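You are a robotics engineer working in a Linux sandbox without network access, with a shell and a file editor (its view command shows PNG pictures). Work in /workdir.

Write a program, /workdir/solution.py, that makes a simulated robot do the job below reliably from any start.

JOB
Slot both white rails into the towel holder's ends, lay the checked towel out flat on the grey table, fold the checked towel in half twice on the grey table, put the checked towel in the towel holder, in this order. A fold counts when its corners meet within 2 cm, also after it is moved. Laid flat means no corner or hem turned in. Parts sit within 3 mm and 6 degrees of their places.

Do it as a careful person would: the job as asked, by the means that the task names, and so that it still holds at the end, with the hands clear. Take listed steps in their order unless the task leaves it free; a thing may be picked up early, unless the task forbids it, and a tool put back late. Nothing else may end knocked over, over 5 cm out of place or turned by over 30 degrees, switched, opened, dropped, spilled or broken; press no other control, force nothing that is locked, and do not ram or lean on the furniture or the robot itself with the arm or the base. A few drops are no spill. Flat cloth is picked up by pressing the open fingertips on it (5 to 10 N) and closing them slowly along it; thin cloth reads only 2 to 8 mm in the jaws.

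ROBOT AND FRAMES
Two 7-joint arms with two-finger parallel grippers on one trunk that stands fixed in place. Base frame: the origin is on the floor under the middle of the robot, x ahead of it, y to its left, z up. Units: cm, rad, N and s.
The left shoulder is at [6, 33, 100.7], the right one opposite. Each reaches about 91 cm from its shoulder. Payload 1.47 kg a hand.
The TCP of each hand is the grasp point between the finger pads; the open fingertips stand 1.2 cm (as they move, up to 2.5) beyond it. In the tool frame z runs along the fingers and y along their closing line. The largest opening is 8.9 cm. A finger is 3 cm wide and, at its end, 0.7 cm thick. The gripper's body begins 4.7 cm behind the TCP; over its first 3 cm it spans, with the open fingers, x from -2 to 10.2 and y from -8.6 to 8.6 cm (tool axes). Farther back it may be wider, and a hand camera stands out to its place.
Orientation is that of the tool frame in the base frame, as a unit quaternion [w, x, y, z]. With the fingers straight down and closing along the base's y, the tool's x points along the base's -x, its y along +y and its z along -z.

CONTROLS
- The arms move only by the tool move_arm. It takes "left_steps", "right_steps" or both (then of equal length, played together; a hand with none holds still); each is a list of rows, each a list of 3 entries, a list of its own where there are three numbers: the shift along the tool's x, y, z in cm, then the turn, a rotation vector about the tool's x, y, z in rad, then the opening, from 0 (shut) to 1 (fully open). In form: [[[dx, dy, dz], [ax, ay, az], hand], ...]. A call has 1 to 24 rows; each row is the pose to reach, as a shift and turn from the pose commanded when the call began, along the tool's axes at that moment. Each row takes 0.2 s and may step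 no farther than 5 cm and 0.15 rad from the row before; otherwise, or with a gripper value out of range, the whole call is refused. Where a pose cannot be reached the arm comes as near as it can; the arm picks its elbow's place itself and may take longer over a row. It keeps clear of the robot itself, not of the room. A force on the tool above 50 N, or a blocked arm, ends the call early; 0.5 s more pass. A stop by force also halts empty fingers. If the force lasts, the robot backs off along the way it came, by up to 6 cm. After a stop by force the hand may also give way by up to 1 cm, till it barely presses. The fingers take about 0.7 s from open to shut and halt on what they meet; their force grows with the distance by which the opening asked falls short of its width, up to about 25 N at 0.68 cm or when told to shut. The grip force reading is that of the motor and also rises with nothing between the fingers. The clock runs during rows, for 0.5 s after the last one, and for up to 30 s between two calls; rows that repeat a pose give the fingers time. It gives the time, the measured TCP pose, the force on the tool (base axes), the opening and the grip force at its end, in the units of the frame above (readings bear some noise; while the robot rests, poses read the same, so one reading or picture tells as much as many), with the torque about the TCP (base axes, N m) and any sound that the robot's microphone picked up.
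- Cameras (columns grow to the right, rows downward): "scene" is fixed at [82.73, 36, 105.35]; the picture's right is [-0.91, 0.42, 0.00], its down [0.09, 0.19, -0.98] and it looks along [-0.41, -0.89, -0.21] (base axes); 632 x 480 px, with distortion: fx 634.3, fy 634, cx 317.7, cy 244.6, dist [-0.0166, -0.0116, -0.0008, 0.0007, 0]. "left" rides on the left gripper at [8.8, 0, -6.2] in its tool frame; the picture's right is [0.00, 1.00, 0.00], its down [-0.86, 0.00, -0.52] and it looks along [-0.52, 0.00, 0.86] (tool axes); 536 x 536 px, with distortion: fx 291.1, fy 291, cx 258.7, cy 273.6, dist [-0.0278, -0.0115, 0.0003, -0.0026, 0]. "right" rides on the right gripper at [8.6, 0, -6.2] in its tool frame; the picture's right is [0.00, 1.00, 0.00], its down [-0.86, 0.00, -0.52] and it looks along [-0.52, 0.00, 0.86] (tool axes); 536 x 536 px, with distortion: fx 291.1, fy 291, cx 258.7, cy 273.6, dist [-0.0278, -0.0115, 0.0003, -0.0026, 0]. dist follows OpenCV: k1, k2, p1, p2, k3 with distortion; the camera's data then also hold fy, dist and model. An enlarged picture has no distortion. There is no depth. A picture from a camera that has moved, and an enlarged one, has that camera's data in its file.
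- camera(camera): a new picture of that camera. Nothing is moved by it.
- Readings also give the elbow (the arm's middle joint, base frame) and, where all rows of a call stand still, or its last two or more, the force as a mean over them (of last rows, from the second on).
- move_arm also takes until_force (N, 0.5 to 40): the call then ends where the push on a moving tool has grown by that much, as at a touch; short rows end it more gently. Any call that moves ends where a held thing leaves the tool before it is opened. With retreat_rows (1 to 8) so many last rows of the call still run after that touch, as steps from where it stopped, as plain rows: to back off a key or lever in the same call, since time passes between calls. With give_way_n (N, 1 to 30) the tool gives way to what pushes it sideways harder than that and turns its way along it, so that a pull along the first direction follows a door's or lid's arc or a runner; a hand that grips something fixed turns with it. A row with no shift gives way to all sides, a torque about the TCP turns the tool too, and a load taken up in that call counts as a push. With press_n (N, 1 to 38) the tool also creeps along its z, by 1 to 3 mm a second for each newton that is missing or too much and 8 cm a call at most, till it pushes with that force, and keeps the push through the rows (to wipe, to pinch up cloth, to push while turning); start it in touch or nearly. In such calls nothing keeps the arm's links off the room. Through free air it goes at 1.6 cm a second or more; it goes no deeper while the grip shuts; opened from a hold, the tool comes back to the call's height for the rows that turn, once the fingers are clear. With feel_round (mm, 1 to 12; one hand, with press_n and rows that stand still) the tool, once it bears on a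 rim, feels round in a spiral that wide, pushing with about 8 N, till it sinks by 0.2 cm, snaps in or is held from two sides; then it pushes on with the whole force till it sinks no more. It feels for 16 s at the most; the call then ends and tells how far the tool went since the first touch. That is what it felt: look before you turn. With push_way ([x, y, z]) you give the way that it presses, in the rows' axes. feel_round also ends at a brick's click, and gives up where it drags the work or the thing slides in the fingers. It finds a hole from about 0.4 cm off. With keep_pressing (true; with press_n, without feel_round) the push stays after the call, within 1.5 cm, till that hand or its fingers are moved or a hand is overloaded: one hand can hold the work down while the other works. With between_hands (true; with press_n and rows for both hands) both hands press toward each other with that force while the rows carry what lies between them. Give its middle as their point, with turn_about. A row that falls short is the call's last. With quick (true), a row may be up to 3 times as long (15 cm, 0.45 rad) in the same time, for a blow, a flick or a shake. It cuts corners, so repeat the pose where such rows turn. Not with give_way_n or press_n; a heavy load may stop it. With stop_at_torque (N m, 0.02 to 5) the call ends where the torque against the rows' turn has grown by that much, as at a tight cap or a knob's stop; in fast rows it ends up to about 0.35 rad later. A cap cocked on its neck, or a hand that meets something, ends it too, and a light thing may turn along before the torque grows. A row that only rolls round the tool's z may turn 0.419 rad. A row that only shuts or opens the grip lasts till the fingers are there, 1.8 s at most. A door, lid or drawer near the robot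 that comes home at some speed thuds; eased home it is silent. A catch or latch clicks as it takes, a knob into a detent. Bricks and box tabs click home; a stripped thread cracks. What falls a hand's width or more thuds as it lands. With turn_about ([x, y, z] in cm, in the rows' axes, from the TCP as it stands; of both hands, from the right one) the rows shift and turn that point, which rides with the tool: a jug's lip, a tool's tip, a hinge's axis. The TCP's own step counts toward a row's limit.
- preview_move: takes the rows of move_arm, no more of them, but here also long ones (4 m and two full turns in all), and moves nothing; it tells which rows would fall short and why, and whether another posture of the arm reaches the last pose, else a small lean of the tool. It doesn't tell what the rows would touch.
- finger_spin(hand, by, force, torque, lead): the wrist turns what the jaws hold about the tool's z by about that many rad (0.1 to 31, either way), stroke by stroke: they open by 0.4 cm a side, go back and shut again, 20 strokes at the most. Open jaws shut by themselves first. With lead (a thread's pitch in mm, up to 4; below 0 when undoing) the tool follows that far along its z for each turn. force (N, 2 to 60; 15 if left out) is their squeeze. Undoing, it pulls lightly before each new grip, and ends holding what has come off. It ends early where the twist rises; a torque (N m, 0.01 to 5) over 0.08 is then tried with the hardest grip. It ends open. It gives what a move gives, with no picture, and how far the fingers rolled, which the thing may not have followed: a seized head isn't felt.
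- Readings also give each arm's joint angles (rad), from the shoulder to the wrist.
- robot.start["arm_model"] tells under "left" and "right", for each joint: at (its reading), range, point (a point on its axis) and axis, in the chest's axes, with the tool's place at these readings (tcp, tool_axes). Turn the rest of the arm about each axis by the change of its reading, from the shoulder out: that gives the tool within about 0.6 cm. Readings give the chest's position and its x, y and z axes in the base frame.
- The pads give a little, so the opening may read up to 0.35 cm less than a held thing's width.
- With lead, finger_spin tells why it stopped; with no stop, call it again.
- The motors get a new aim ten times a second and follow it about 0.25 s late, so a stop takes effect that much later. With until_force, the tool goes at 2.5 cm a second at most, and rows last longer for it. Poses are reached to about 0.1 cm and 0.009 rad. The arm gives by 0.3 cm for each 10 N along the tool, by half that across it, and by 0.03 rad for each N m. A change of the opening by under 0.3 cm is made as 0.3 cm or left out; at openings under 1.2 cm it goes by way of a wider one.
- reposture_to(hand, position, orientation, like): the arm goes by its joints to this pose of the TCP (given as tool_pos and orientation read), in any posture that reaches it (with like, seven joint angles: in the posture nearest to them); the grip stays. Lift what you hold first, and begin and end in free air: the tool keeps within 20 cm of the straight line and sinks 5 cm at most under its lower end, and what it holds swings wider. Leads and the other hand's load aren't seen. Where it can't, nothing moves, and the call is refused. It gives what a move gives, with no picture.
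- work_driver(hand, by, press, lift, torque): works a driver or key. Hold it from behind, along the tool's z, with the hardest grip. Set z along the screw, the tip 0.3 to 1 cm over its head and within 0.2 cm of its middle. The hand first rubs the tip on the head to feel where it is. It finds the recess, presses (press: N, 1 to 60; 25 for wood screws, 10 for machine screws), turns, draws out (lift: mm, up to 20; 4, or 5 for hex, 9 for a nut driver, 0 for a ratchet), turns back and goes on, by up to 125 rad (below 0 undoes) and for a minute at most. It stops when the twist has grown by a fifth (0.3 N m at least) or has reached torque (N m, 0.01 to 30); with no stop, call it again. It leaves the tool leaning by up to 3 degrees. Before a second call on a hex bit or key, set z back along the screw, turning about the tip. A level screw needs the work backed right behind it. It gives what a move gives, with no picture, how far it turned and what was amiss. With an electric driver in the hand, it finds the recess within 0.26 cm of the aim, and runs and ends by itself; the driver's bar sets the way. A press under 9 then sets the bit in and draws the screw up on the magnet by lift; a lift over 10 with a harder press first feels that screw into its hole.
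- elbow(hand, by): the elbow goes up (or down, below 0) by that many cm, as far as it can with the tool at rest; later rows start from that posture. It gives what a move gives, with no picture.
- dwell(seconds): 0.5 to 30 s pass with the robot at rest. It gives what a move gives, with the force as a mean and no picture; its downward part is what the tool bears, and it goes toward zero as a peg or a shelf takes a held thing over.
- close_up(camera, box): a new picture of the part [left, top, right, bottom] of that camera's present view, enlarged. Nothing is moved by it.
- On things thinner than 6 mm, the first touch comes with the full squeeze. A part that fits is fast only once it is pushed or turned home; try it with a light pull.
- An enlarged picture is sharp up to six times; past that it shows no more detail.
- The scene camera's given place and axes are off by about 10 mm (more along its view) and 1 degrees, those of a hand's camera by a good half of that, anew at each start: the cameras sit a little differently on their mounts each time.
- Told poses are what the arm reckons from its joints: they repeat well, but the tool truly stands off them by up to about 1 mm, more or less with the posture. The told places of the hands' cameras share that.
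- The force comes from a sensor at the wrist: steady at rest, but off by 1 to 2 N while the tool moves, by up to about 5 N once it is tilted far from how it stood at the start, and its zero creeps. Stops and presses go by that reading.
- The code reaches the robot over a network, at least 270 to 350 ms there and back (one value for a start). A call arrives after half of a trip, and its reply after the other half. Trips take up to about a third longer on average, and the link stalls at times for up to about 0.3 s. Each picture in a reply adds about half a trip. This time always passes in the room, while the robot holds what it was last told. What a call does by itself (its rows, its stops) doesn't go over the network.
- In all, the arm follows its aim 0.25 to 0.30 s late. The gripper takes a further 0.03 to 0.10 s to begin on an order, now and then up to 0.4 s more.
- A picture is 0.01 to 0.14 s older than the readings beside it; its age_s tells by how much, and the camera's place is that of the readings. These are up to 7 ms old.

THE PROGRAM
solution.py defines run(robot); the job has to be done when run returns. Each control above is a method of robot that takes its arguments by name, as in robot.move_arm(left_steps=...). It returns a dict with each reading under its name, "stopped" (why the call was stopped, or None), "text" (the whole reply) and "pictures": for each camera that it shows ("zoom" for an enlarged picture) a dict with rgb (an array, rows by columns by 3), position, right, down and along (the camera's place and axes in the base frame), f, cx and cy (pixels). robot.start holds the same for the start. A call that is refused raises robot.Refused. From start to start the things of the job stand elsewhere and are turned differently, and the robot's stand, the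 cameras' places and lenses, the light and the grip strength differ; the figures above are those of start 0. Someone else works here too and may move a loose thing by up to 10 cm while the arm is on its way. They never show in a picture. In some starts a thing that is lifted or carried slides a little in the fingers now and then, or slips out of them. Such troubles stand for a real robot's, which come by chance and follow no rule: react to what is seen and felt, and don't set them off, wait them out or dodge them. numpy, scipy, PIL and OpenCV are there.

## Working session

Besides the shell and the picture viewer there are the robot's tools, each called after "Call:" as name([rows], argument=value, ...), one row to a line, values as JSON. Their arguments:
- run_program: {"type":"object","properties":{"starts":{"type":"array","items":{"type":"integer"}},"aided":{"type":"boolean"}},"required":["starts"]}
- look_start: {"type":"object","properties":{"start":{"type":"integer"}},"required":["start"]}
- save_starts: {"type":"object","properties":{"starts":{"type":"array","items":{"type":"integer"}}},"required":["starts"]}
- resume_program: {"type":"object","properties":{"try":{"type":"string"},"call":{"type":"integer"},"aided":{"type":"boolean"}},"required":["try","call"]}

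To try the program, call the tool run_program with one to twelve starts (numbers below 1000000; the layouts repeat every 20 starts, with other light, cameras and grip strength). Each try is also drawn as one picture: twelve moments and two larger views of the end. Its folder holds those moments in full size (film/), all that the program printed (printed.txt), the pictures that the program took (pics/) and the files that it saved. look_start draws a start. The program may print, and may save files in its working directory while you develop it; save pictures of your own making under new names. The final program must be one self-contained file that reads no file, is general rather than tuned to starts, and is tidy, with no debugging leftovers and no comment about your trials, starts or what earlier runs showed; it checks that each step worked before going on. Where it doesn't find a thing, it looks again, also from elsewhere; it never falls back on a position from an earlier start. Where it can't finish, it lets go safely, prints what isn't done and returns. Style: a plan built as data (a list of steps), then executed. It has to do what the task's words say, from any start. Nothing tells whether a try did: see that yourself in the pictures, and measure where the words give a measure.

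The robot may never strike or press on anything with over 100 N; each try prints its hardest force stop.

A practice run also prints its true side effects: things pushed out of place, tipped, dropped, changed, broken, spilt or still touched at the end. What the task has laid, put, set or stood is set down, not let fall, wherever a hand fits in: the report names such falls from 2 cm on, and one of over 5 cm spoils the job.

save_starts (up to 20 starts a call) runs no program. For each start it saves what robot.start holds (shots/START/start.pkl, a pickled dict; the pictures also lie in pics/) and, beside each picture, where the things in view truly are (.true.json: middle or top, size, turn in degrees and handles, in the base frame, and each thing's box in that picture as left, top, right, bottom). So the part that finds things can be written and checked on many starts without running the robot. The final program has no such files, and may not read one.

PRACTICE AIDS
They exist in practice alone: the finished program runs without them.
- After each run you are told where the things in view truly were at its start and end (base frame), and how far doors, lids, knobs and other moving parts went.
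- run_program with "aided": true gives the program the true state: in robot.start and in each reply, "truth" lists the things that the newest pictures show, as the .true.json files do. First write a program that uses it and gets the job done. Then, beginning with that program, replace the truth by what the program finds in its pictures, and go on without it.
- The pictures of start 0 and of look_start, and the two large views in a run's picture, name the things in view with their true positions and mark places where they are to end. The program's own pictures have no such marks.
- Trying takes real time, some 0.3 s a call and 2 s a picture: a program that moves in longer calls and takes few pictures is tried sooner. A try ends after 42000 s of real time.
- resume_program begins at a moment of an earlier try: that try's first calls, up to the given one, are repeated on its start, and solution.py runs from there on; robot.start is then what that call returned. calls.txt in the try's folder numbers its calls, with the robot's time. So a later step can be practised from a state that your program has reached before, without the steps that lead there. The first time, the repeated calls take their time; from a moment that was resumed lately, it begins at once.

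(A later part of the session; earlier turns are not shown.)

```bash
cd /workdir; sed -n 254,270p src/60_towel.py; cat src/80_stow.py; cat dev/y4.py
```

```text
    def take_diagonal(self):
        """Hangs the towel from the left hand, brushes its lowest corner along the table and takes that with the right."""
        line = Spot(self.lane.at(-9, -3), self.lane.angle + 1.1).moved(26)
        self.swing_by_corner("left")
        self.move(self.tips("left", line.at(-39), CORNER_DROP + 4), step=2.5, rest=3)
        self.move(self.tips("left", line.at(-37), CORNER_DROP), self.tips("left", line.at(-21), CORNER_DROP - 6),
                  self.tips("left", line.centre, 28), step=2.5)

        def tail():
            corner = self.glance(line.at(-28), 22).tip_toward(-heading(line.angle))
            log("tail", corner.tip, corner.flaw, np.linalg.norm(corner.tip - line.centre))
            return [corner] if math.dist(corner.tip, line.centre) > 22 else []

        self.pinch_corner("right", tail, "the towel does not hang from a corner")

    def tauten(self, spot):
        """Draws the hands apart till the cloth between them pulls; gives half of a span that is just short of that."""
# ---------------------------------------------------------------- putting the folded towel in the holder

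PACKET_LENGTH, PACKET_WIDTH, PACKET_THICKNESS = TOWEL_LENGTH / 2, TOWEL_WIDTH / 2, 0.3
SLIDE_PRESS, SLIDE_LEAD, GATE_GAP = 4.0, 3.5, 4.2
SCOOP_OUTSIDE, ARCH_FOOT, GRIP_DEPTH, PIN_DEPTH, ALL_LAYERS = 1.5, 2.6, 3.45, 4.65, (0.42, 1.1)
TOW_LOW, TOW_HIGH, TOW_LEAN = 9.0, 12.2, -0.15
TAIL_HOME, TAIL_RADIUS = 7.6, 8.0


def packet_border(spot):
    return spot.border(PACKET_LENGTH / 2, PACKET_LENGTH / 2, PACKET_WIDTH / 2, PACKET_WIDTH / 2)


def handier_turn(spots):
    """How far the right wrist must twist to close the jaws along each of these spots, and its yaw against them."""
    return min((max(abs(nearest_turn(spot.angle + turn - easy_yaw("right", spot.centre), 0, 2 * PI)) for spot in spots), turn)
               for turn in (PI / 2, -PI / 2))


@dataclass
class Route:
    """How the folded towel is towed to its home: it comes in askew by bend, and its tail follows an arc."""
    home: Spot
    bend: float

    def tail(self, share):
        """Where the part that trails on the ground is, with this share of the bend still to go."""
        bend = share * self.bend
        return Spot(self.home.at(TAIL_HOME + TAIL_RADIUS * abs(math.sin(bend)), math.copysign(TAIL_RADIUS * (1 - math.cos(bend)), bend)),
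                    self.home.angle + bend)

    def gate(self):
        """Where the towel lies before the holder when the tow begins."""
        entry = self.tail(1)
        rim = max(entry.locate(corner)[0] for corner in rectangle(self.home.centre, self.home.angle, *HOLDER_SIZE[:2]))
        return entry.moved(rim + GATE_GAP + PACKET_LENGTH / 2)

    def lead(self, share):
        """How far the hand is ahead of the tail, and how high.

        It keeps low while the towel crosses the rim askew, lest the layers fan out; then it rises, lest the tail tips over inward.
        """
        askew = np.clip((abs(share * self.bend) - 0.15) / 0.45, 0, 1)
        return 9 + 3 * askew, TOW_HIGH + askew * (TOW_LOW - TOW_HIGH)

    def tow(self):
        """The hand's places on the way, each with a height and a lean."""
        end = self.home.moved(GRIP_DEPTH + 0.7 - PACKET_LENGTH / 2)
        swing = [(self.tail(share).moved(-self.lead(share)[0]), self.lead(share)[1], TOW_LEAN) for share in np.linspace(1, 0, 6)]
        return [(swing[0][0].moved(9), *swing[0][1:]), *swing, (end.moved(1.6), 6.5, TOW_LEAN), (end.moved(0.1), 3.0, 0.0), (end.moved(-0.2), 1.7, 0.0)]


class Stower(TowelHands):
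    """Tows the folded towel into the holder. Its loose end never hangs, so that its layers stay as they are.

    Its spots face from the towel's closed edge, where all layers are joined, to that loose end.
    """

    def __init__(self, arms, folder, work):
        super().__init__(arms)
        self.folder, self.spreader, self.work = folder, folder.spreader, work
        self.route = None

    def confirm_holder(self):
        self.work.confirm()
        self.spreader.follow(self.work.holder)

    def slide_path(self, gate):
        start = self.folder.packet
        swing = nearest_turn(gate.angle - start.angle, 0, 2 * PI)
        return [Spot(start.centre + share * (gate.centre - start.centre), start.angle + share * swing) for share in np.linspace(0, 1, 7)]

    def route_cost(self, route):
        table, gate = self.spreader.table, route.gate()
        path, edge = self.slide_path(gate), gate.moved(GRIP_DEPTH / 2 - PACKET_LENGTH / 2)
        spans = [math.dist(point, SHOULDER["right"][:2]) for point in (gate.at(-SLIDE_LEAD), edge.centre)]
        twist = max(handier_turn(path)[0], handier_turn([edge] + [spot for spot, _, _ in route.tow()])[0])
        crowded = max(max(1 - table.room(packet_border(spot), "low things").min(),
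                          -table.room(spot.moved(-SLIDE_LEAD).border(9, 9, 11, 11), "tall things").min(), 0) for spot in path[1:])
        return (3 * route.bend**2 + excess(np.array(spans), 25, UPRIGHT_REACH - 1).max()**2 / 2 + 20 * max(twist - 2.2, 0) + 5 * crowded +
                max(1 - table.room(packet_border(gate)).min(), 0)**2 / 4)

    def slide(self, gate):
        """Presses the open fingertips on the towel, and slides it over the table to the gate."""
        arms, path = self.arms, self.slide_path(gate)
        turn = handier_turn(path)[1]

        def over(spot, z):
            return {"right": fingertips_at("right", at_height(spot.at(-SLIDE_LEAD), z), spot.angle + turn, FULL_GAP)}

        arms.go(over(path[0], HOVER_Z), rest=1)
        self.descend(over(path[0], TABLE_Z + 1.0))
        arms.go(over(path[0], TABLE_Z + 0.6), rest=3, press_n=SLIDE_PRESS)
        arms.go(*[over(spot, arms.fingertips("right")[2]) for spot in path[1:]], step=1.5, press_n=SLIDE_PRESS)
        log("slid", arms.fingertips("right"), arms.force("right"), arms.here("right").lean)
        self.raise_hands(["right"])
        self.spreader.where, self.folder.packet = gate.centre, gate

    def line_up(self):
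        """Chooses the route into the holder, and slides the towel till it is seen to lie at its gate."""
        holder = self.work.holder
        self.route = min((Route(Spot(holder.centre[:2], holder.angle + half_turns * PI), bend)
                          for half_turns in (0, 1) for bend in np.linspace(-1.5, 1.5, 61)), key=self.route_cost)
        gate = self.route.gate()
        log("route", self.route.home.centre, math.degrees(self.route.home.angle), self.route.bend, gate.centre, self.route_cost(self.route))
        for _ in range(4):
            packet = self.folder.packet
            log("at gate?", gate.locate(packet.centre), nearest_turn(packet.angle - gate.angle, 0, 2 * PI))
            if math.dist(packet.centre, gate.centre) < 1.2 and math.cos(packet.angle - gate.angle) > 0.995:
                return
            self.slide(gate)
            self.folder.check(QUARTER)
        raise Trouble("the folded towel does not follow the hand")

    def scoop(self):
        """Takes the closed edge. After a miss it lets go, looks again and takes more of the towel, or less."""
        shifts = [0.0, 0.45, -0.45]
        while shifts:
            edge = self.folder.packet.moved(shifts.pop(0) - side_lengths(self.spreader.cloth.quadrangle()[0])[::2].mean() / 2)
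            self.gather(edge)
            if not excess(self.arms.width("right"), *ALL_LAYERS):
                self.arms.holding.add("right")
                return
            if self.arms.width("right") > ALL_LAYERS[1]:
                shifts.reverse()
            self.let_go(edge.moved(GRIP_DEPTH), 0.7)
            self.folder.locate(QUARTER)
            truth()
        raise Missed("the jaws do not catch the layers of the folded towel neatly")

    def gather(self, edge):
        """Gathers all layers at an edge into the right hand.

        One finger pins them while the other pushes them up into an arch from outside. The jaws then rise, and shut on that arch.
        """
        arms = self.arms
        self.turns["right"] = handier_turn([edge] + [spot for spot, _, _ in self.route.tow()])[1]

        def pose(outer, inner, height):
            """The hand tilts so that the outer finger is on the table while the inner one is on the cloth."""
            tilt = PACKET_THICKNESS / (PIN_DEPTH - min(outer, ARCH_FOOT) + FINGER_THICKNESS)
            return self.towing(edge.moved((outer + inner) / 2), height, tilt, inner - outer)

        arms.go(pose(-SCOOP_OUTSIDE, PIN_DEPTH, 9), rest=1)
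        self.descend(pose(-SCOOP_OUTSIDE, PIN_DEPTH, 0.4))
        arms.go(*[pose(outer, PIN_DEPTH, 0) for outer in [-SCOOP_OUTSIDE] * 3 + [*np.linspace(-SCOOP_OUTSIDE, ARCH_FOOT, 11)]], press_n=PRESS)
        log("scooping", arms.fingertips("right"), arms.width("right"), arms.force("right"), arms.here("right").lean)
        arms.settle()
        arms.go(*[pose(ARCH_FOOT, PIN_DEPTH, 0.8)] * 2, *[pose(GRIP_DEPTH - half, GRIP_DEPTH + half, 0.75) for half in (0.7, 0.0)], rest=1)
        log("scoop", arms.fingertips("right"), arms.width("right"))
        arms.go(self.towing(edge.moved(GRIP_DEPTH - 0.3), 2.5), step=1, rest=1)

    def towing(self, spot, height, lean=0.0, gap=0.0):
        return {"right": fingertips_at("right", at_height(spot.centre, TABLE_Z + height), spot.angle + self.turns["right"], gap,
                                       lean * heading(spot.angle))}

    def let_go(self, spot, height):
        """Opens the jaws with the inner finger standing still, so that the gathered edge unrolls."""
        self.arms.holding.clear()
        self.arms.go(self.towing(spot, height), *[self.towing(spot.moved(0.5 - gap / 2), height, gap=gap) for gap in np.linspace(1.3, 4.8, 6)], rest=2)
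        self.raise_hands(["right"])

    def tow(self):
        grip, path = self.folder.packet.moved(GRIP_DEPTH - PACKET_LENGTH / 2), self.route.tow()
        self.move(self.towing(grip.moved(-3), TOW_LOW, TOW_LEAN), step=1.5, rest=3)
        self.move(*[self.towing(*place) for place in path[:2]], step=1.5, rest=2)
        self.move(*[self.towing(*place) for place in path[2:]], step=1.4, rest=1)
        log("stow force", self.arms.force("right"))
        self.arms.settle()
        self.let_go(*path[-1][:2])
        self.spreader.where, self.folder.packet = self.route.home.centre, self.route.home

    def check(self):
        """Sees that the towel lies inside the holder, still folded."""
        self.folder.check(STOWED)
        log("in holder", self.route.home.locate(self.folder.packet.centre), self.folder.packet.angle - self.route.home.angle)
        corners = at_height(self.spreader.cloth.quadrangle()[0], FLOOR_Z)
        if (abs(self.work.holder.to_local(corners)[:, :2]) > [SLOT_OFFSET, HOLDER_SIZE[1] / 2]).any():
            raise Trouble("the towel is not wholly inside the holder")


from y2 import *
import multiprocessing as mp, math
S.truth=lambda *a:None
SEQ='''348:186,208,239,246,257,272 349:178,202,234,241,259,263 349:373,395,427,434,451,455 349:626,648,678,685,697,713 350:540,561,609,614 350:734,754,804,809 350:934,954,985,992,1006
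351:781,802,834,841,857 352:174,196,229,239,252,267,271 353:577,598,645,649 353:875,895,924,932,942,956 354:182,203,235,243,258,262 355:437,457,489,497,511 356:336,356,387,396,410 357:208,230,262,270,286
358:217,238,272,280,295,299 358:537,557,588,595,610 359:263,283,315,323,338,343 359:577,597,687,692 359:927,947,994'''.split()
M=pickle.load(open('/workdir/tmp/mount110.pkl','rb')); R=table()
HOLD={348:(55.4,-29.6),349:(41.6,-49),350:(56.8,-55.6),351:(55.1,-57.5),352:(48.5,-33.4),353:(47,-60.3),354:(48.8,-38.6),355:(56.1,-51.7),356:(44.8,-53.3),357:(52,-41.2),358:(50.9,-50),359:(46.7,-39.8)}
def stages(seq):
    s,ns=seq.split(':'); s=int(s); rs=[[r for r in R if r['s']==s and r['n']==int(n)][0] for n in ns.split(',')]
    cloth=lambda r,z:S.Cloth(S.View(load(r['f']),M[s]),r['centre'],15,z)
    flat=cloth(rs[0],74.2); q=flat.quadrangle()[0]
    sp=types.SimpleNamespace(table=types.SimpleNamespace(room=lambda *a:np.ones(1)))
    fo=object.__new__(S.Folder); fo.spreader=sp; fo.margins=flat.stripes(S.nearest_turn(S.angle_of(q[1]-q[0]),0)).offsets; fo.flat=flat
    for k,r in enumerate(rs[1:]):
        inside=math.dist(r['centre'],HOLD[s])<8
        outline=S.HALF if k==0 else S.STOWED if inside else S.QUARTER
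        fo.packet=S.Spot(r['centre'],[.8,1.5][k] if k<2 or (not inside and math.dist(r['centre'],fo.packet.centre)<1 and k==2) and (k:=1) else fo.packet.angle if inside else S.angle_of(r['centre']-HOLD[s]))
        def obs(dist,z): sp.cloth=cloth(r,z); return sp.cloth
        sp.observe=obs
        yield s,r,outline,fo
def one(seq):
    L=[]
    for s,r,outline,fo in stages(seq):
        out=[]; S.log=lambda *a:out.append(a)
        try: fo.check(outline); ok='ok '
        except S.Trouble: ok='BAD'
        g={a[0]:a[1:] for a in out}; f=g['folded']; c=fo.spreader.cloth
        if outline is S.HALF:
            q,st=fo.flat.quadrangle(); L.append(f"{s} flat {S.side_lengths(q).round(1)} stray {st:.2f} gaps {np.round([fo.flat.gap_to(x) for x in q],2)} margins {fo.margins}")
        L.append(f"   {r['n']:4d} {'HQS'[[S.HALF,S.QUARTER,S.STOWED].index(outline)]} {ok} spread {g['spread'][0]:.1f} white {g['spread'][2]:.1f} stray {f[1]:.1f} dl {f[2][0]-outline.length:.1f} dw {f[2][1]-outline.width:.1f} ends {f[0][1]-f[0][3]:.1f} gaps {np.round([c.gap_to(x) for x in c.quadrangle()[0]],1)}"+(' beyond %.1f beside %.1f lag %.1f'%(g['proud'][0],g['proud'][1],g['proud'][3]) if 'proud' in g else ''))
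    return '\n'.join(L)
if __name__=='__main__':
    with mp.Pool(2) as P: print('\n'.join(P.map(one,SEQ)))
```

```bash
cd /workdir; cat src/10_arms.py; sed -n 1,76p src/00_head.py; ls runs 2>/dev/null | tail -3; ls
```

```text
# ---------------------------------------------------------------- arms

SHOULDER = {"left": np.array([6.0, 33.0, 100.7]), "right": np.array([6.0, -33.0, 100.7])}
WRIST_BACK, WRIST_ASIDE, WRIST_RANGE = 24.68, 7.6, 63.8
FULL_GAP, FINGER_WIDTH, FINGER_THICKNESS = 8.89, 3.0, 0.7
ROWS_PER_CALL = 24
ROW_TURN = 0.135


def orientation(yaw, lean=(0.0, 0.0)):
    """Tool axes with the fingers down, turned by yaw and then leant toward the given (x, y).

    At yaw 0 the jaws close along y and the camera is on the robot's side.
    """
    tip = Rotation.from_rotvec([lean[1], -lean[0], 0.0])
    return (tip * Rotation.from_euler("z", yaw)).as_matrix() @ np.diag([-1.0, 1.0, -1.0])


def outward(hand, pos):
    return unit(np.asarray(pos)[:2] - SHOULDER[hand][:2])


def easy_yaw(hand, pos):
    """The yaw in the middle of the wrist's range."""
    return angle_of(outward(hand, pos)) + PI


def closing_yaw(hand, pos, line):
    """The easier of the two yaws that close the jaws along this line."""
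    return nearest_turn(angle_of(line) - PI / 2, easy_yaw(hand, pos))


def stretch(hand, pos, axes):
    """How far the wrist is from the shoulder in this pose."""
    span = np.asarray(pos) - WRIST_BACK * axes[:, 2] - SHOULDER[hand]
    along = span @ axes[:, 2]
    return math.hypot(along, math.sqrt(max(span @ span - along**2, 0.0)) - WRIST_ASIDE)


def lean_to_reach(hand, pos, lean=(0.0, 0.0), way=None, limit=WRIST_RANGE):
    """The given lean, with as little added along way (default: outward) as brings pos into reach."""
    out = outward(hand, pos)
    way = out if way is None else unit(way) * math.copysign(1.0, np.dot(way, out))
    lean = np.asarray(lean, float)
    amounts = np.arange(0.0, 1.8, 0.01)
    spans = []
    for amount in amounts:
        spans.append(stretch(hand, pos, orientation(0.0, lean + amount * way)))
        if spans[-1] <= limit:
            break
    return lean + amounts[int(np.argmin(spans))] * way


def tip_length(gap):
    """How far the fingertips stand beyond the TCP at this opening."""
    return 2.5 - 0.0155 * gap**2


@dataclass
class Aim:
    """Where a hand is to go. A yaw or gap of None stays as it is."""
    pos: np.ndarray
    yaw: float = None
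    gap: float = None
    lean: tuple = (0.0, 0.0)

    @classmethod
    def of(cls, pos, axes):
        fingers = axes[:, 2]
        sideways = np.linalg.norm(fingers[:2])
        lean = fingers[:2] * math.atan2(sideways, -fingers[2]) / max(sideways, 1e-9)
        turn = orientation(0.0, lean).T @ axes
        return cls(pos, -math.atan2(turn[1, 0], turn[0, 0]), None, lean)


def fingertips_at(hand, point, yaw, gap=None, lean=(0.0, 0.0)):
    """The pose that has the fingertips over this point, with their lowest edge at its height.

    Near the table the hand leans for reach across its closing line, so that both fingers stay level.
    """
    pos, length = np.asarray(point, float) + [0, 0, 2.5], tip_length(gap or 0.0)
    half_size = np.array([FINGER_WIDTH / 2, (gap or 0.0) / 2 + FINGER_THICKNESS])
    low = point[2] < TABLE_Z + 10 and abs(heading(yaw) @ outward(hand, pos)) > 0.5
    for _ in range(3):
        full_lean = lean_to_reach(hand, pos, lean, heading(yaw) if low else None)
        axes = orientation(yaw, full_lean)
        pos = point - length * axes[:, 2] + [0, 0, half_size @ abs(axes[2, :2])]
    return Aim(pos, yaw, gap, full_lean)


PARKED = {"left": Aim(np.array([28.0, 38.0, 108.0]), PI, FULL_GAP),
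          "right": Aim(np.array([21.0, -66.0, 108.0]), PI, FULL_GAP)}
PLAIN_POSTURE = {"left": [-0.2, 0.0, 0.0, 2.1, 0.0, 1.2, 0.0], "right": [-1.1, -0.2, 0.0, 2.1, 0.0, 1.2, 0.0]}
CLEAR_Z = 98.0


class Arms:
    """Moves the hands along straight legs and keeps their latest readings."""

    def __init__(self, robot):
        self.robot = robot
        self.readings = dict(robot.start)
        self.gap = {hand: self.width(hand) for hand in HANDS}
        self.holding = set()

    def call(self, control, **arguments):
        try:
            reply = getattr(self.robot, control)(**arguments)
        except self.robot.Refused as refusal:
            raise Trouble(f"{control} was refused: {refusal}") from refusal
        if control != "preview_move":
            self.readings.update(reply)
        return reply

    def settle(self, seconds=0.5):
        """Holds still while the cloth comes to rest."""
        self.call("dwell", seconds=seconds)

    def pos(self, hand):
        return np.array(self.readings[hand + "_tool_pos"], float)

    def axes(self, hand):
        w, x, y, z = self.readings[hand + "_orientation"]
        return Rotation.from_quat([x, y, z, w]).as_matrix()

    def width(self, hand):
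        return self.readings[hand + "_gripper_width"]

    def here(self, hand):
        """The present pose as an Aim."""
        aim = Aim.of(self.pos(hand), self.axes(hand))
        roll = self.readings[hand + "_joint angles"][6] * (1 if hand == "left" else -1)
        return replace(aim, yaw=nearest_turn(aim.yaw, easy_yaw(hand, aim.pos) + roll, 2 * PI), gap=self.gap[hand])

    def _frames(self, legs, step):
        """Poses, one for each row, that lead through the legs; a leg maps hands to Aims."""
        last = {hand: self.here(hand) for leg in legs for hand in leg}
        frames = []
        for leg in legs:
            goal = dict(last)
            for hand, aim in leg.items():
                pos = np.asarray(aim.pos, float)
                yaw = last[hand].yaw if aim.yaw is None else nearest_turn(aim.yaw, easy_yaw(hand, pos), 2 * PI)
                goal[hand] = Aim(pos, yaw, last[hand].gap if aim.gap is None else aim.gap, lean_to_reach(hand, pos, aim.lean))
            count = max(max(np.linalg.norm(goal[hand].pos - last[hand].pos) / step,
                            math.hypot(goal[hand].yaw - last[hand].yaw,
                                       np.linalg.norm(goal[hand].lean - last[hand].lean)) / ROW_TURN, 1)
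                        for hand in goal)
            while True:
                part = [{hand: self._between(hand, last[hand], goal[hand], share) for hand in goal}
                        for share in np.linspace(0, 1, math.ceil(count) + 1)]
                turns = [Rotation.from_matrix(a[hand][1].T @ b[hand][1]).magnitude()
                         for a, b in zip(part, part[1:]) for hand in goal]
                if max(turns) <= ROW_TURN or count > 150:
                    break
                count *= 1.15
            frames += part[1:]
            last = goal
        return frames

    @staticmethod
    def _between(hand, start, end, share):
        pos = start.pos + share * (end.pos - start.pos)
        lean = lean_to_reach(hand, pos, start.lean + share * (end.lean - start.lean), limit=WRIST_RANGE + 0.7)
        return pos, orientation(start.yaw + share * (end.yaw - start.yaw), lean), end.gap

    def _rows(self, frames):
        rows = {}
        for hand in frames[0]:
            pos, axes = self.pos(hand), self.axes(hand)
            rows[hand + "_steps"] = [
                [(axes.T @ (p - pos)).tolist(), Rotation.from_matrix(axes.T @ r).as_rotvec().tolist(),
                 float(np.clip(gap / FULL_GAP, 0, 1))] for p, r, gap in (frame[hand] for frame in frames)]
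        return rows

    def _away(self, frame):
        """How far the hands are from a frame; a radian counts as 5 cm."""
        return max(math.dist(pos, self.pos(hand)) + 5 * Rotation.from_matrix(axes.T @ self.axes(hand)).magnitude()
                   for hand, (pos, axes, _) in frame.items())

    def play(self, frames, **options):
        """Runs the frames. True if they all ran, False if a touch that was asked for ended them.

        After a row that falls just short, the rest still run, with leave to take a longer step.
        """
        while frames:
            part, frames = frames[:ROWS_PER_CALL], frames[ROWS_PER_CALL:]
            reply = self.call("move_arm", **self._rows(part), **options)
            self.gap.update({hand: frame[2] for hand, frame in part[-1].items()})
            stopped, reached = reply["stopped"], min(range(len(part)), key=lambda k: self._away(part[k]))
            if stopped and "left the tool" in stopped:
                if any(f"{hand} hand" in stopped for hand in self.holding):
                    raise Slipped(stopped)
                frames = part[reached:] + frames
            elif stopped and "until_force" in options and "limit" not in stopped:
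                return False
            elif stopped:
                raise (OutOfReach if "blocked" in stopped else Trouble)(stopped)
            elif "out of reach" in reply["text"]:
                log("SHORT", reply["t"], reached, len(part), self._away(part[reached]), [line for line in reply["text"].splitlines() if "out of reach" in line], [reply[hand + "_joint angles"] for hand in part[0]])
                if self._away(part[reached]) > 1.8:
                    raise OutOfReach(next(line for line in reply["text"].splitlines() if "out of reach" in line))
                frames, options["quick"] = part[reached + 1:] + frames, "press_n" not in options
        return True

    def go(self, *legs, step=4.5, rest=0, **options):
        """Moves through the legs, at most step a row, then rests for so many rows."""
        frames = self._frames(legs, step)
        return self.play(frames + frames[-1:] * rest, **options)

    def dash(self, legs):
        """Moves through the legs quickly, with one row for each."""
        self.play([{hand: (aim.pos, orientation(aim.yaw, aim.lean), aim.gap) for hand, aim in leg.items()} for leg in legs], quick=True)

    def can_go(self, *legs):
        frames = self._frames(legs, 4.5)
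        keep = np.unique(np.linspace(0, len(frames) - 1, ROWS_PER_CALL).round().astype(int))
        return "every row is in reach" in self.call("preview_move", **self._rows([frames[i] for i in keep]))

    def shifted(self, hand, shift, gap=None):
        """The Aim that moves a hand by a shift without turning it."""
        return Aim(self.pos(hand) + shift, None, gap, self.here(hand).lean)

    def is_parked(self, hand):
        joints = np.subtract(self.readings[hand + "_joint angles"], PLAIN_POSTURE[hand])
        return math.dist(self.pos(hand), PARKED[hand].pos) < 2 and abs(joints[:6]).max() < 1.0

    def park(self, hands=HANDS):
        """Lifts these hands and takes them aside. An arm that has got twisted goes back to its plain posture."""
        hands = [hand for hand in hands if not self.is_parked(hand)]
        if hands:
            with contextlib.suppress(OutOfReach):
                self.go({hand: self.shifted(hand, [0, 0, max(0.0, CLEAR_Z - self.pos(hand)[2])]) for hand in hands},
                        {hand: PARKED[hand] for hand in hands})
        hands = [hand for hand in hands if not self.is_parked(hand)]
        for hand, (out, away) in itertools.product(hands, ((10, 0), (0, 0), (-10, 0), (0, 16))):
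            pos, other = self.pos(hand), self.pos(HANDS[hand == "left"])
            if pos[2] < CLEAR_Z - 4:
                with contextlib.suppress(OutOfReach):
                    self.go({hand: Aim(at_height(pos[:2] + out * outward(hand, pos) + away * unit(pos[:2] - other[:2]), CLEAR_Z))})
        for hand in hands:
            log("REPOSTURE", hand, self.readings["t"], self.pos(hand), self.readings[hand + "_joint angles"])
            x, y, z, w = Rotation.from_matrix(orientation(PARKED[hand].yaw)).as_quat()
            self.call("reposture_to", hand=hand, position=PARKED[hand].pos.tolist(), orientation=[w, x, y, z], like=PLAIN_POSTURE[hand])
            log("   ->", self.readings["t"], self.pos(hand), self.readings[hand + "_joint angles"])

    def fingertips(self, hand):
        return self.pos(hand) + tip_length(self.width(hand)) * self.axes(hand)[:, 2]


"""Slot two rails into a towel holder, spread a towel, fold it twice and lay it in the holder.

Lengths are in cm, angles in rad, forces in N; places are in the robot's base frame.
"""
import collections
import contextlib
import itertools
import math
from dataclasses import dataclass, replace
from functools import partial
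from typing import Callable

import cv2
import numpy as np
from scipy import ndimage, optimize
from scipy.spatial.transform import Rotation

PI = math.pi
HANDS = ("left", "right")
TABLE_Z = 74.0


class Trouble(Exception):
    """A step did not go as planned."""


class Slipped(Trouble):
    """A hand has lost what it held."""


class Missed(Trouble):
    """The jaws have shut without what they were to take."""


class OutOfReach(Trouble):
    """An arm has stopped short of its pose."""


def unit(v):
    v = np.asarray(v, float)
    return v / np.linalg.norm(v)


def heading(angle):
    return np.array([math.cos(angle), math.sin(angle)])


def angle_of(v):
    return math.atan2(v[1], v[0])


def left_of(v):
    return np.array([-v[1], v[0]])


def at_height(xy, z):
    xy = np.asarray(xy, float)[..., :2]
    return np.concatenate([xy, np.full(xy.shape[:-1] + (1,), float(z))], axis=-1)


def nearest_turn(angle, near, period=PI):
    """The angle, give or take whole periods, that lies closest to near."""
    return angle + period * round((near - angle) / period)


def excess(value, least, most):
    """How far a value lies outside a range."""
    return abs(value - np.clip(value, least, most))


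def rectangle(centre, angle, length, width):
    along = heading(angle)
    signs = np.array([[1, 1], [-1, 1], [-1, -1], [1, -1]]) / 2
    return np.asarray(centre)[:2] + signs[:, :1] * length * along + signs[:, 1:] * width * left_of(along)


110_start357
110_start358
110_start359
dev
pics
runs
shots
solution.py
src
start0
tmp
```

```bash
cd /workdir/dev; time python3 y4.py 2>&1 | cut -c1-170
```

```text
348 flat [47.6 33.2 47.3 33.5] stray 0.41 gaps [0.21 0.41 0.38 0.39] margins [0.32 5.31]
    208 H ok  spread 0.3 white 0.0 stray 0.3 dl 0.6 dw -0.5 ends -0.4 gaps [0.3 0.3 0.1 0.1]
    239 Q ok  spread 1.5 white 0.0 stray 0.7 dl -0.5 dw 0.8 ends -0.7 gaps [0.1 0.2 0.1 0.7] beyond 0.3 beside 0.6 lag 0.5
    246 Q ok  spread 1.7 white 0.0 stray 0.8 dl -0.5 dw 0.9 ends 0.8 gaps [0.1 0.8 0.1 0.1] beyond 0.2 beside 0.7 lag 0.7
    257 Q ok  spread 1.6 white 0.0 stray 0.8 dl -0.2 dw 0.9 ends 0.9 gaps [0.1 0.8 0.  0.1] beyond 0.1 beside 0.7 lag 0.7
    272 S ok  spread 1.7 white 0.0 stray 0.8 dl -0.4 dw 0.9 ends 0.8 gaps [0.2 0.6 0.1 0.3] beyond 0.1 beside 0.7 lag 0.7
349 flat [47.8 33.5 47.5 33.3] stray 0.40 gaps [0.33 0.24 0.4  0.28] margins [0.27 5.26]
    202 H ok  spread 0.3 white 0.0 stray 0.4 dl 0.6 dw -0.6 ends 0.1 gaps [0.3 0.4 0.1 0.1]
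    234 Q ok  spread 1.4 white 0.0 stray 0.3 dl -0.4 dw 0.5 ends -0.4 gaps [0.1 0.1 0.1 0.3] beyond 0.2 beside 0.3 lag 0.7
    241 Q ok  spread 1.5 white 0.0 stray 0.3 dl -0.4 dw 0.5 ends -0.4 gaps [0.1 0.1 0.1 0.3] beyond 0.2 beside 0.3 lag 0.7
    259 S BAD spread 2.2 white 0.0 stray 0.7 dl 0.4 dw 1.1 ends -1.8 gaps [0.5 0.6 0.4 0.4] beyond 0.3 beside 0.6 lag 1.2
    263 S BAD spread 2.1 white 0.0 stray 0.8 dl 0.5 dw 1.0 ends -1.7 gaps [0.5 0.6 0.4 0.4] beyond 0.3 beside 0.5 lag 1.1
349 flat [47.9 33.2 47.5 33.5] stray 0.40 gaps [0.23 0.27 0.07 0.4 ] margins [0.27 5.21]
    395 H ok  spread 0.3 white 0.0 stray 0.4 dl 0.6 dw -0.6 ends 0.2 gaps [0.4 0.4 0.2 0.1]
    427 Q ok  spread 1.6 white 0.0 stray 0.6 dl -0.2 dw 0.6 ends -0.7 gaps [0.1 0.1 0.1 0.6] beyond 0.4 beside 0.7 lag 0.5
    434 Q ok  spread 1.6 white 0.0 stray 0.6 dl -0.2 dw 0.7 ends -0.6 gaps [0.2 0.1 0.1 0.6] beyond 0.3 beside 0.7 lag 0.5
    451 S BAD spread 2.3 white 0.0 stray 0.7 dl -0.8 dw 1.3 ends -2.1 gaps [0.4 0.4 0.3 0.7] beyond 0.4 beside 0.9 lag 1.0
    455 S BAD spread 2.4 white 0.0 stray 0.8 dl -0.7 dw 1.3 ends -2.0 gaps [0.4 0.3 0.3 0.8] beyond 0.5 beside 0.9 lag 1.0
349 flat [47.8 33.3 47.5 33.5] stray 0.54 gaps [0.51 0.42 0.54 0.51] margins [5.41 5.31]
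    648 H ok  spread 0.3 white 0.0 stray 1.1 dl 1.1 dw -0.3 ends 0.2 gaps [0.6 0.9 1.1 0.1]
    678 Q ok  spread 1.7 white 0.0 stray 0.7 dl -0.5 dw 0.9 ends -0.8 gaps [0.3 0.1 0.2 0.7] beyond 0.0 beside 0.7 lag 0.8
    685 Q ok  spread 1.6 white 0.0 stray 0.9 dl -0.4 dw 1.0 ends -0.7 gaps [0.2 0.1 0.1 0.9] beyond 0.0 beside 0.8 lag 0.6
    697 Q ok  spread 1.5 white 0.0 stray 0.9 dl -0.5 dw 0.9 ends -0.8 gaps [0.3 0.2 0.2 0.9] beyond 0.0 beside 0.8 lag 0.5
    713 S ok  spread 1.7 white 0.0 stray 1.3 dl 0.1 dw 1.1 ends -1.8 gaps [0.5 0.2 0.1 1.3] beyond 0.5 beside 1.1 lag 0.2
350 flat [47.  33.1 47.4 33.3] stray 0.58 gaps [0.15 0.58 0.36 0.46] margins [5.46 4.32]
    561 H ok  spread 0.2 white 0.0 stray 0.7 dl 0.8 dw -0.3 ends -0.2 gaps [0.4 0.7 0.2 0. ]
    609 Q BAD spread 2.1 white 0.4 stray 1.4 dl -0.3 dw 1.3 ends 1.8 gaps [0.1 1.4 0.4 0.3] beyond 0.0 beside 1.7 lag 0.3
    614 Q BAD spread 2.1 white 0.5 stray 1.3 dl -0.2 dw 1.2 ends 2.1 gaps [0.  1.3 0.5 0.2] beyond 0.0 beside 1.8 lag 0.3
350 flat [47.1 33.1 47.7 33.6] stray 0.47 gaps [0.47 0.44 0.15 0.44] margins [0.52 5.31]
    754 H ok  spread 0.1 white 0.0 stray 0.5 dl 0.8 dw -0.6 ends -0.4 gaps [0.3 0.4 0.2 0.1]
    804 Q BAD spread 2.0 white 0.0 stray 1.2 dl -0.0 dw 1.5 ends -1.5 gaps [0.2 0.1 0.  1.2] beyond 0.2 beside 1.3 lag 0.6
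    809 Q BAD spread 2.0 white 0.0 stray 1.2 dl -0.0 dw 1.4 ends -1.5 gaps [0.2 0.  0.1 1.2] beyond 0.2 beside 1.3 lag 0.6
350 flat [47.2 33.  47.7 33.5] stray 0.41 gaps [0.2  0.26 0.35 0.06] margins [0.42 4.47]
    954 H ok  spread 0.2 white 0.0 stray 0.5 dl 0.6 dw -0.6 ends -0.3 gaps [0.1 0.3 0.2 0.2]
    985 Q ok  spread 1.3 white 0.0 stray 0.5 dl -0.4 dw 0.2 ends -0.4 gaps [0.4 0.1 0.2 0.5] beyond 0.1 beside 1.1 lag 0.0
    992 Q ok  spread 1.2 white 0.0 stray 0.6 dl -0.3 dw 0.2 ends 0.3 gaps [0.2 0.6 0.5 0.1] beyond 0.0 beside 1.0 lag 0.0
   1006 S ok  spread 1.3 white 0.0 stray 0.5 dl -0.3 dw 0.3 ends 0.5 gaps [0.3 0.5 0.5 0.2] beyond 0.0 beside 1.1 lag 0.0
351 flat [47.2 33.5 47.4 32.9] stray 0.60 gaps [0.5  0.6  0.52 0.22] margins [5.26 5.41]
    802 H ok  spread 0.3 white 0.0 stray 0.4 dl 0.5 dw -0.4 ends -0.5 gaps [0.2 0.4 0.1 0.1]
    834 Q ok  spread 1.9 white 0.0 stray 0.5 dl -0.4 dw 1.1 ends -0.9 gaps [0.2 0.1 0.1 0.5] beyond 0.3 beside 0.8 lag 0.7
    841 Q ok  spread 2.0 white 0.0 stray 0.5 dl -0.3 dw 1.0 ends -0.9 gaps [0.2 0.1 0.1 0.5] beyond 0.3 beside 1.0 lag 0.7
    857 S BAD spread 1.9 white 0.0 stray 0.7 dl -0.5 dw 1.2 ends -2.0 gaps [0.4 0.5 0.4 0.4] beyond 0.3 beside 1.0 lag 0.6
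352 flat [47.2 33.5 47.4 32.8] stray 0.36 gaps [0.31 0.31 0.35 0.34] margins [0.27 4.97]
    196 H ok  spread 0.3 white 0.0 stray 0.6 dl 0.9 dw -0.6 ends -0.1 gaps [0.4 0.6 0.  0.1]
    229 Q ok  spread 1.2 white 0.0 stray 0.8 dl -0.6 dw 0.8 ends -0.9 gaps [0.2 0.2 0.1 0.8] beyond 0.1 beside 1.0 lag 0.0
    239 Q ok  spread 1.1 white 0.0 stray 0.8 dl -0.6 dw 0.7 ends -0.7 gaps [0.3 0.3 0.1 0.8] beyond 0.2 beside 0.9 lag 0.0
    252 Q ok  spread 1.2 white 0.0 stray 0.6 dl -0.5 dw 0.7 ends -0.8 gaps [0.5 0.3 0.3 0.6] beyond 0.2 beside 0.9 lag 0.0
    267 S BAD spread 2.1 white 0.0 stray 0.8 dl -0.5 dw 1.6 ends -1.7 gaps [0.7 0.5 0.1 0.7] beyond 0.2 beside 1.3 lag 0.7
    271 S BAD spread 2.0 white 0.0 stray 0.7 dl -0.3 dw 1.5 ends -1.7 gaps [0.6 0.5 0.1 0.7] beyond 0.2 beside 1.3 lag 0.6
353 flat [47.6 33.7 47.  33. ] stray 0.63 gaps [0.07 0.63 0.35 0.23] margins [5.91 4.42]
    598 H ok  spread 0.6 white 0.0 stray 0.4 dl 0.7 dw -0.7 ends 0.1 gaps [0.1 0.4 0.2 0.1]
    645 Q BAD spread 5.8 white 0.2 stray 1.7 dl 1.3 dw 3.3 ends 2.9 gaps [0.3 1.7 0.5 0.1] beyond 1.5 beside 1.7 lag 3.2
    649 Q BAD spread 5.7 white 0.3 stray 1.7 dl 1.4 dw 3.3 ends 2.7 gaps [0.3 1.7 0.5 0.1] beyond 1.5 beside 1.7 lag 3.2
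353 flat [47.3 33.7 47.6 33.1] stray 0.52 gaps [0.52 0.1  0.38 0.33] margins [5.41 5.21]
    895 H ok  spread 0.4 white 0.0 stray 0.6 dl 0.7 dw -0.4 ends 0.1 gaps [0.1 0.  0.5 0.6]
    924 Q ok  spread 1.9 white 0.0 stray 0.6 dl -0.1 dw 1.1 ends 1.0 gaps [0.3 0.6 0.4 0.2] beyond 0.4 beside 0.9 lag 0.6
    932 Q ok  spread 1.9 white 0.0 stray 0.7 dl -0.0 dw 1.0 ends -1.0 gaps [0.4 0.2 0.2 0.7] beyond 0.5 beside 1.0 lag 0.5
    942 Q BAD spread 2.1 white 0.0 stray 0.9 dl -0.0 dw 1.1 ends -1.2 gaps [0.5 0.5 0.3 0.9] beyond 0.7 beside 0.9 lag 0.6
    956 S BAD spread 3.5 white 0.0 stray 1.9 dl 1.0 dw 1.5 ends -1.7 gaps [0.5 0.7 0.6 1.9] beyond 2.1 beside 1.1 lag 0.9
354 flat [47.6 33.2 47.5 33.4] stray 0.44 gaps [0.35 0.28 0.44 0.39] margins [0.32 5.16]
    203 H ok  spread 0.3 white 0.0 stray 0.4 dl 0.5 dw -0.5 ends -0.0 gaps [0.3 0.3 0.1 0.1]
    235 Q ok  spread 1.3 white 0.0 stray 0.6 dl -0.5 dw 0.8 ends -0.6 gaps [0.  0.2 0.  0.6] beyond 0.1 beside 0.8 lag 0.3
    243 Q ok  spread 1.3 white 0.0 stray 0.7 dl -0.4 dw 0.8 ends -0.6 gaps [0.1 0.2 0.  0.7] beyond 0.2 beside 0.8 lag 0.3
    258 S BAD spread 2.0 white 0.0 stray 0.7 dl -0.4 dw 1.2 ends -1.4 gaps [0.  0.2 0.2 0.7] beyond 0.3 beside 1.1 lag 0.6
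    262 S ok  spread 1.9 white 0.0 stray 0.6 dl -0.4 dw 1.3 ends -1.3 gaps [0.  0.2 0.1 0.6] beyond 0.3 beside 1.0 lag 0.6
355 flat [47.4 33.6 47.4 33.2] stray 0.48 gaps [0.33 0.48 0.48 0.24] margins [5.21 4.32]
    457 H ok  spread 0.2 white 0.0 stray 0.4 dl 0.6 dw -0.3 ends 0.1 gaps [0.1 0.3 0.2 0.2]
    489 Q ok  spread 1.4 white 0.0 stray 0.6 dl -0.2 dw 0.2 ends -0.3 gaps [0.1 0.6 0.  0.6] beyond 0.2 beside 0.5 lag 0.5
    497 Q ok  spread 1.2 white 0.1 stray 0.6 dl -0.2 dw 0.0 ends -0.1 gaps [0.1 0.6 0.  0.5] beyond 0.3 beside 0.5 lag 0.3
    511 S ok  spread 1.9 white 0.0 stray 0.7 dl -0.2 dw 0.0 ends -1.1 gaps [0.3 0.4 0.2 0.1] beyond 1.4 beside 0.5 lag 0.3
356 flat [47.1 33.1 47.3 33. ] stray 0.64 gaps [0.64 0.41 0.26 0.34] margins [5.16 5.51]
    356 H ok  spread 0.3 white 0.0 stray 0.7 dl 0.5 dw -0.4 ends 0.1 gaps [0.3 0.7 0.3 0.3]
    387 Q ok  spread 1.9 white 0.0 stray 0.4 dl -0.6 dw 0.8 ends -0.8 gaps [0.2 0.1 0.3 0.4] beyond 0.3 beside 0.6 lag 0.9
    396 Q ok  spread 1.9 white 0.0 stray 0.4 dl -0.5 dw 0.7 ends -0.7 gaps [0.2 0.1 0.4 0.4] beyond 0.4 beside 0.6 lag 0.9
    410 S ok  spread 1.9 white 0.0 stray 0.5 dl -0.3 dw 0.8 ends -0.9 gaps [0.2 0.1 0.2 0.5] beyond 0.8 beside 0.6 lag 0.5
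357 flat [47.3 33.5 47.5 33. ] stray 0.35 gaps [0.03 0.34 0.28 0.35] margins [0.37 5.16]
    230 H ok  spread 0.2 white 0.0 stray 0.3 dl 0.6 dw -0.5 ends -0.1 gaps [0.3 0.1 0.1 0. ]
    262 Q ok  spread 1.4 white 0.0 stray 0.7 dl -0.4 dw 0.8 ends 0.8 gaps [0.1 0.7 0.2 0.1] beyond 0.0 beside 0.8 lag 0.4
    270 Q ok  spread 1.1 white 0.0 stray 0.6 dl -0.5 dw 0.7 ends -0.6 gaps [0.2 0.2 0.1 0.6] beyond 0.1 beside 0.7 lag 0.2
    286 S ok  spread 1.3 white 0.0 stray 0.9 dl -0.5 dw 1.0 ends -1.3 gaps [0.2 0.  0.3 0.9] beyond 0.0 beside 0.9 lag 0.3
358 flat [47.1 33.4 47.3 33. ] stray 0.41 gaps [0.41 0.39 0.4  0.13] margins [0.07 4.87]
    238 H ok  spread 0.3 white 0.0 stray 0.4 dl 0.7 dw -0.7 ends 0.0 gaps [0.2 0.4 0.1 0. ]
    272 Q ok  spread 1.2 white 0.0 stray 0.7 dl -0.4 dw 1.0 ends -1.0 gaps [0.1 0.2 0.1 0.7] beyond 0.1 beside 1.0 lag 0.0
    280 Q ok  spread 1.3 white 0.0 stray 0.6 dl -0.3 dw 0.9 ends -0.9 gaps [0.2 0.2 0.1 0.6] beyond 0.3 beside 1.0 lag 0.0
    295 S BAD spread 1.8 white 0.0 stray 0.9 dl -0.9 dw 1.4 ends -2.2 gaps [0.2 0.2 0.4 0.9] beyond 0.3 beside 1.4 lag 0.3
    299 S BAD spread 1.9 white 0.1 stray 0.9 dl -1.0 dw 1.4 ends -2.3 gaps [0.2 0.2 0.4 0.9] beyond 0.2 beside 1.3 lag 0.4
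358 flat [46.9 33.8 47.8 32.9] stray 0.49 gaps [0.45 0.38 0.4  0.46] margins [0.42 4.92]
    557 H ok  spread 0.1 white 0.0 stray 0.4 dl 0.5 dw -0.3 ends -0.1 gaps [0.2 0.3 0.1 0.1]
    588 Q ok  spread 1.4 white 0.0 stray 0.9 dl -0.4 dw 0.9 ends -0.6 gaps [0.1 0.2 0.1 0.9] beyond 0.1 beside 1.2 lag 0.0
    595 Q ok  spread 1.4 white 0.0 stray 0.8 dl -0.4 dw 0.9 ends -0.5 gaps [0.1 0.2 0.1 0.8] beyond 0.0 beside 1.1 lag 0.0
    610 S ok  spread 1.6 white 0.0 stray 0.8 dl -0.9 dw 1.3 ends -1.3 gaps [0.1 0.1 0.1 0.8] beyond 0.0 beside 1.4 lag 0.1
359 flat [47.3 33.5 47.2 33.1] stray 0.48 gaps [0.33 0.42 0.39 0.48] margins [0.27 5.31]
    283 H ok  spread 0.2 white 0.0 stray 0.5 dl 0.7 dw -0.6 ends -0.0 gaps [0.3 0.5 0.2 0.1]
    315 Q ok  spread 1.5 white 0.1 stray 0.7 dl -0.1 dw 0.8 ends -0.5 gaps [0.  0.2 0.2 0.7] beyond 0.1 beside 0.6 lag 0.6
    323 Q ok  spread 1.3 white 0.2 stray 0.7 dl -0.2 dw 0.7 ends 0.4 gaps [0.1 0.7 0.1 0.2] beyond 0.1 beside 0.6 lag 0.5
    338 S BAD spread 2.2 white 0.1 stray 0.8 dl -0.0 dw 1.1 ends 1.8 gaps [0.1 0.8 0.2 0.2] beyond 0.4 beside 0.7 lag 1.0
    343 S BAD spread 2.2 white 0.2 stray 0.8 dl -0.1 dw 1.1 ends 1.8 gaps [0.1 0.8 0.3 0.2] beyond 0.4 beside 0.7 lag 1.0
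359 flat [47.6 33.4 47.5 33.1] stray 0.61 gaps [0.15 0.43 0.47 0.61] margins [0.32 4.32]
    597 H ok  spread 0.5 white 0.0 stray 0.6 dl 0.7 dw -0.3 ends -0.1 gaps [0.5 0.6 0.3 0.2]
    687 Q BAD spread 2.4 white 0.1 stray 1.3 dl 0.5 dw 1.3 ends -2.1 gaps [0.3 0.2 0.1 1.3] beyond 0.4 beside 2.0 lag 0.0
    692 Q BAD spread 2.3 white 0.1 stray 1.2 dl 0.5 dw 1.2 ends -1.9 gaps [0.5 0.4 0.1 1.2] beyond 0.5 beside 1.9 lag 0.0
359 flat [47.6 33.2 47.3 33. ] stray 0.48 gaps [0.15 0.43 0.32 0.48] margins [0.27 5.02]
    947 H ok  spread 0.4 white 0.0 stray 0.6 dl 1.1 dw -0.5 ends -0.5 gaps [0.4 0.5 0.6 0.2]
    994 Q BAD spread 4.1 white 0.1 stray 0.8 dl 0.4 dw 2.1 ends -2.0 gaps [0.3 0.1 0.1 0.8] beyond 0.2 beside 0.5 lag 3.2
real	0m7.745s
user	0m13.978s
sys	0m0.672s
```

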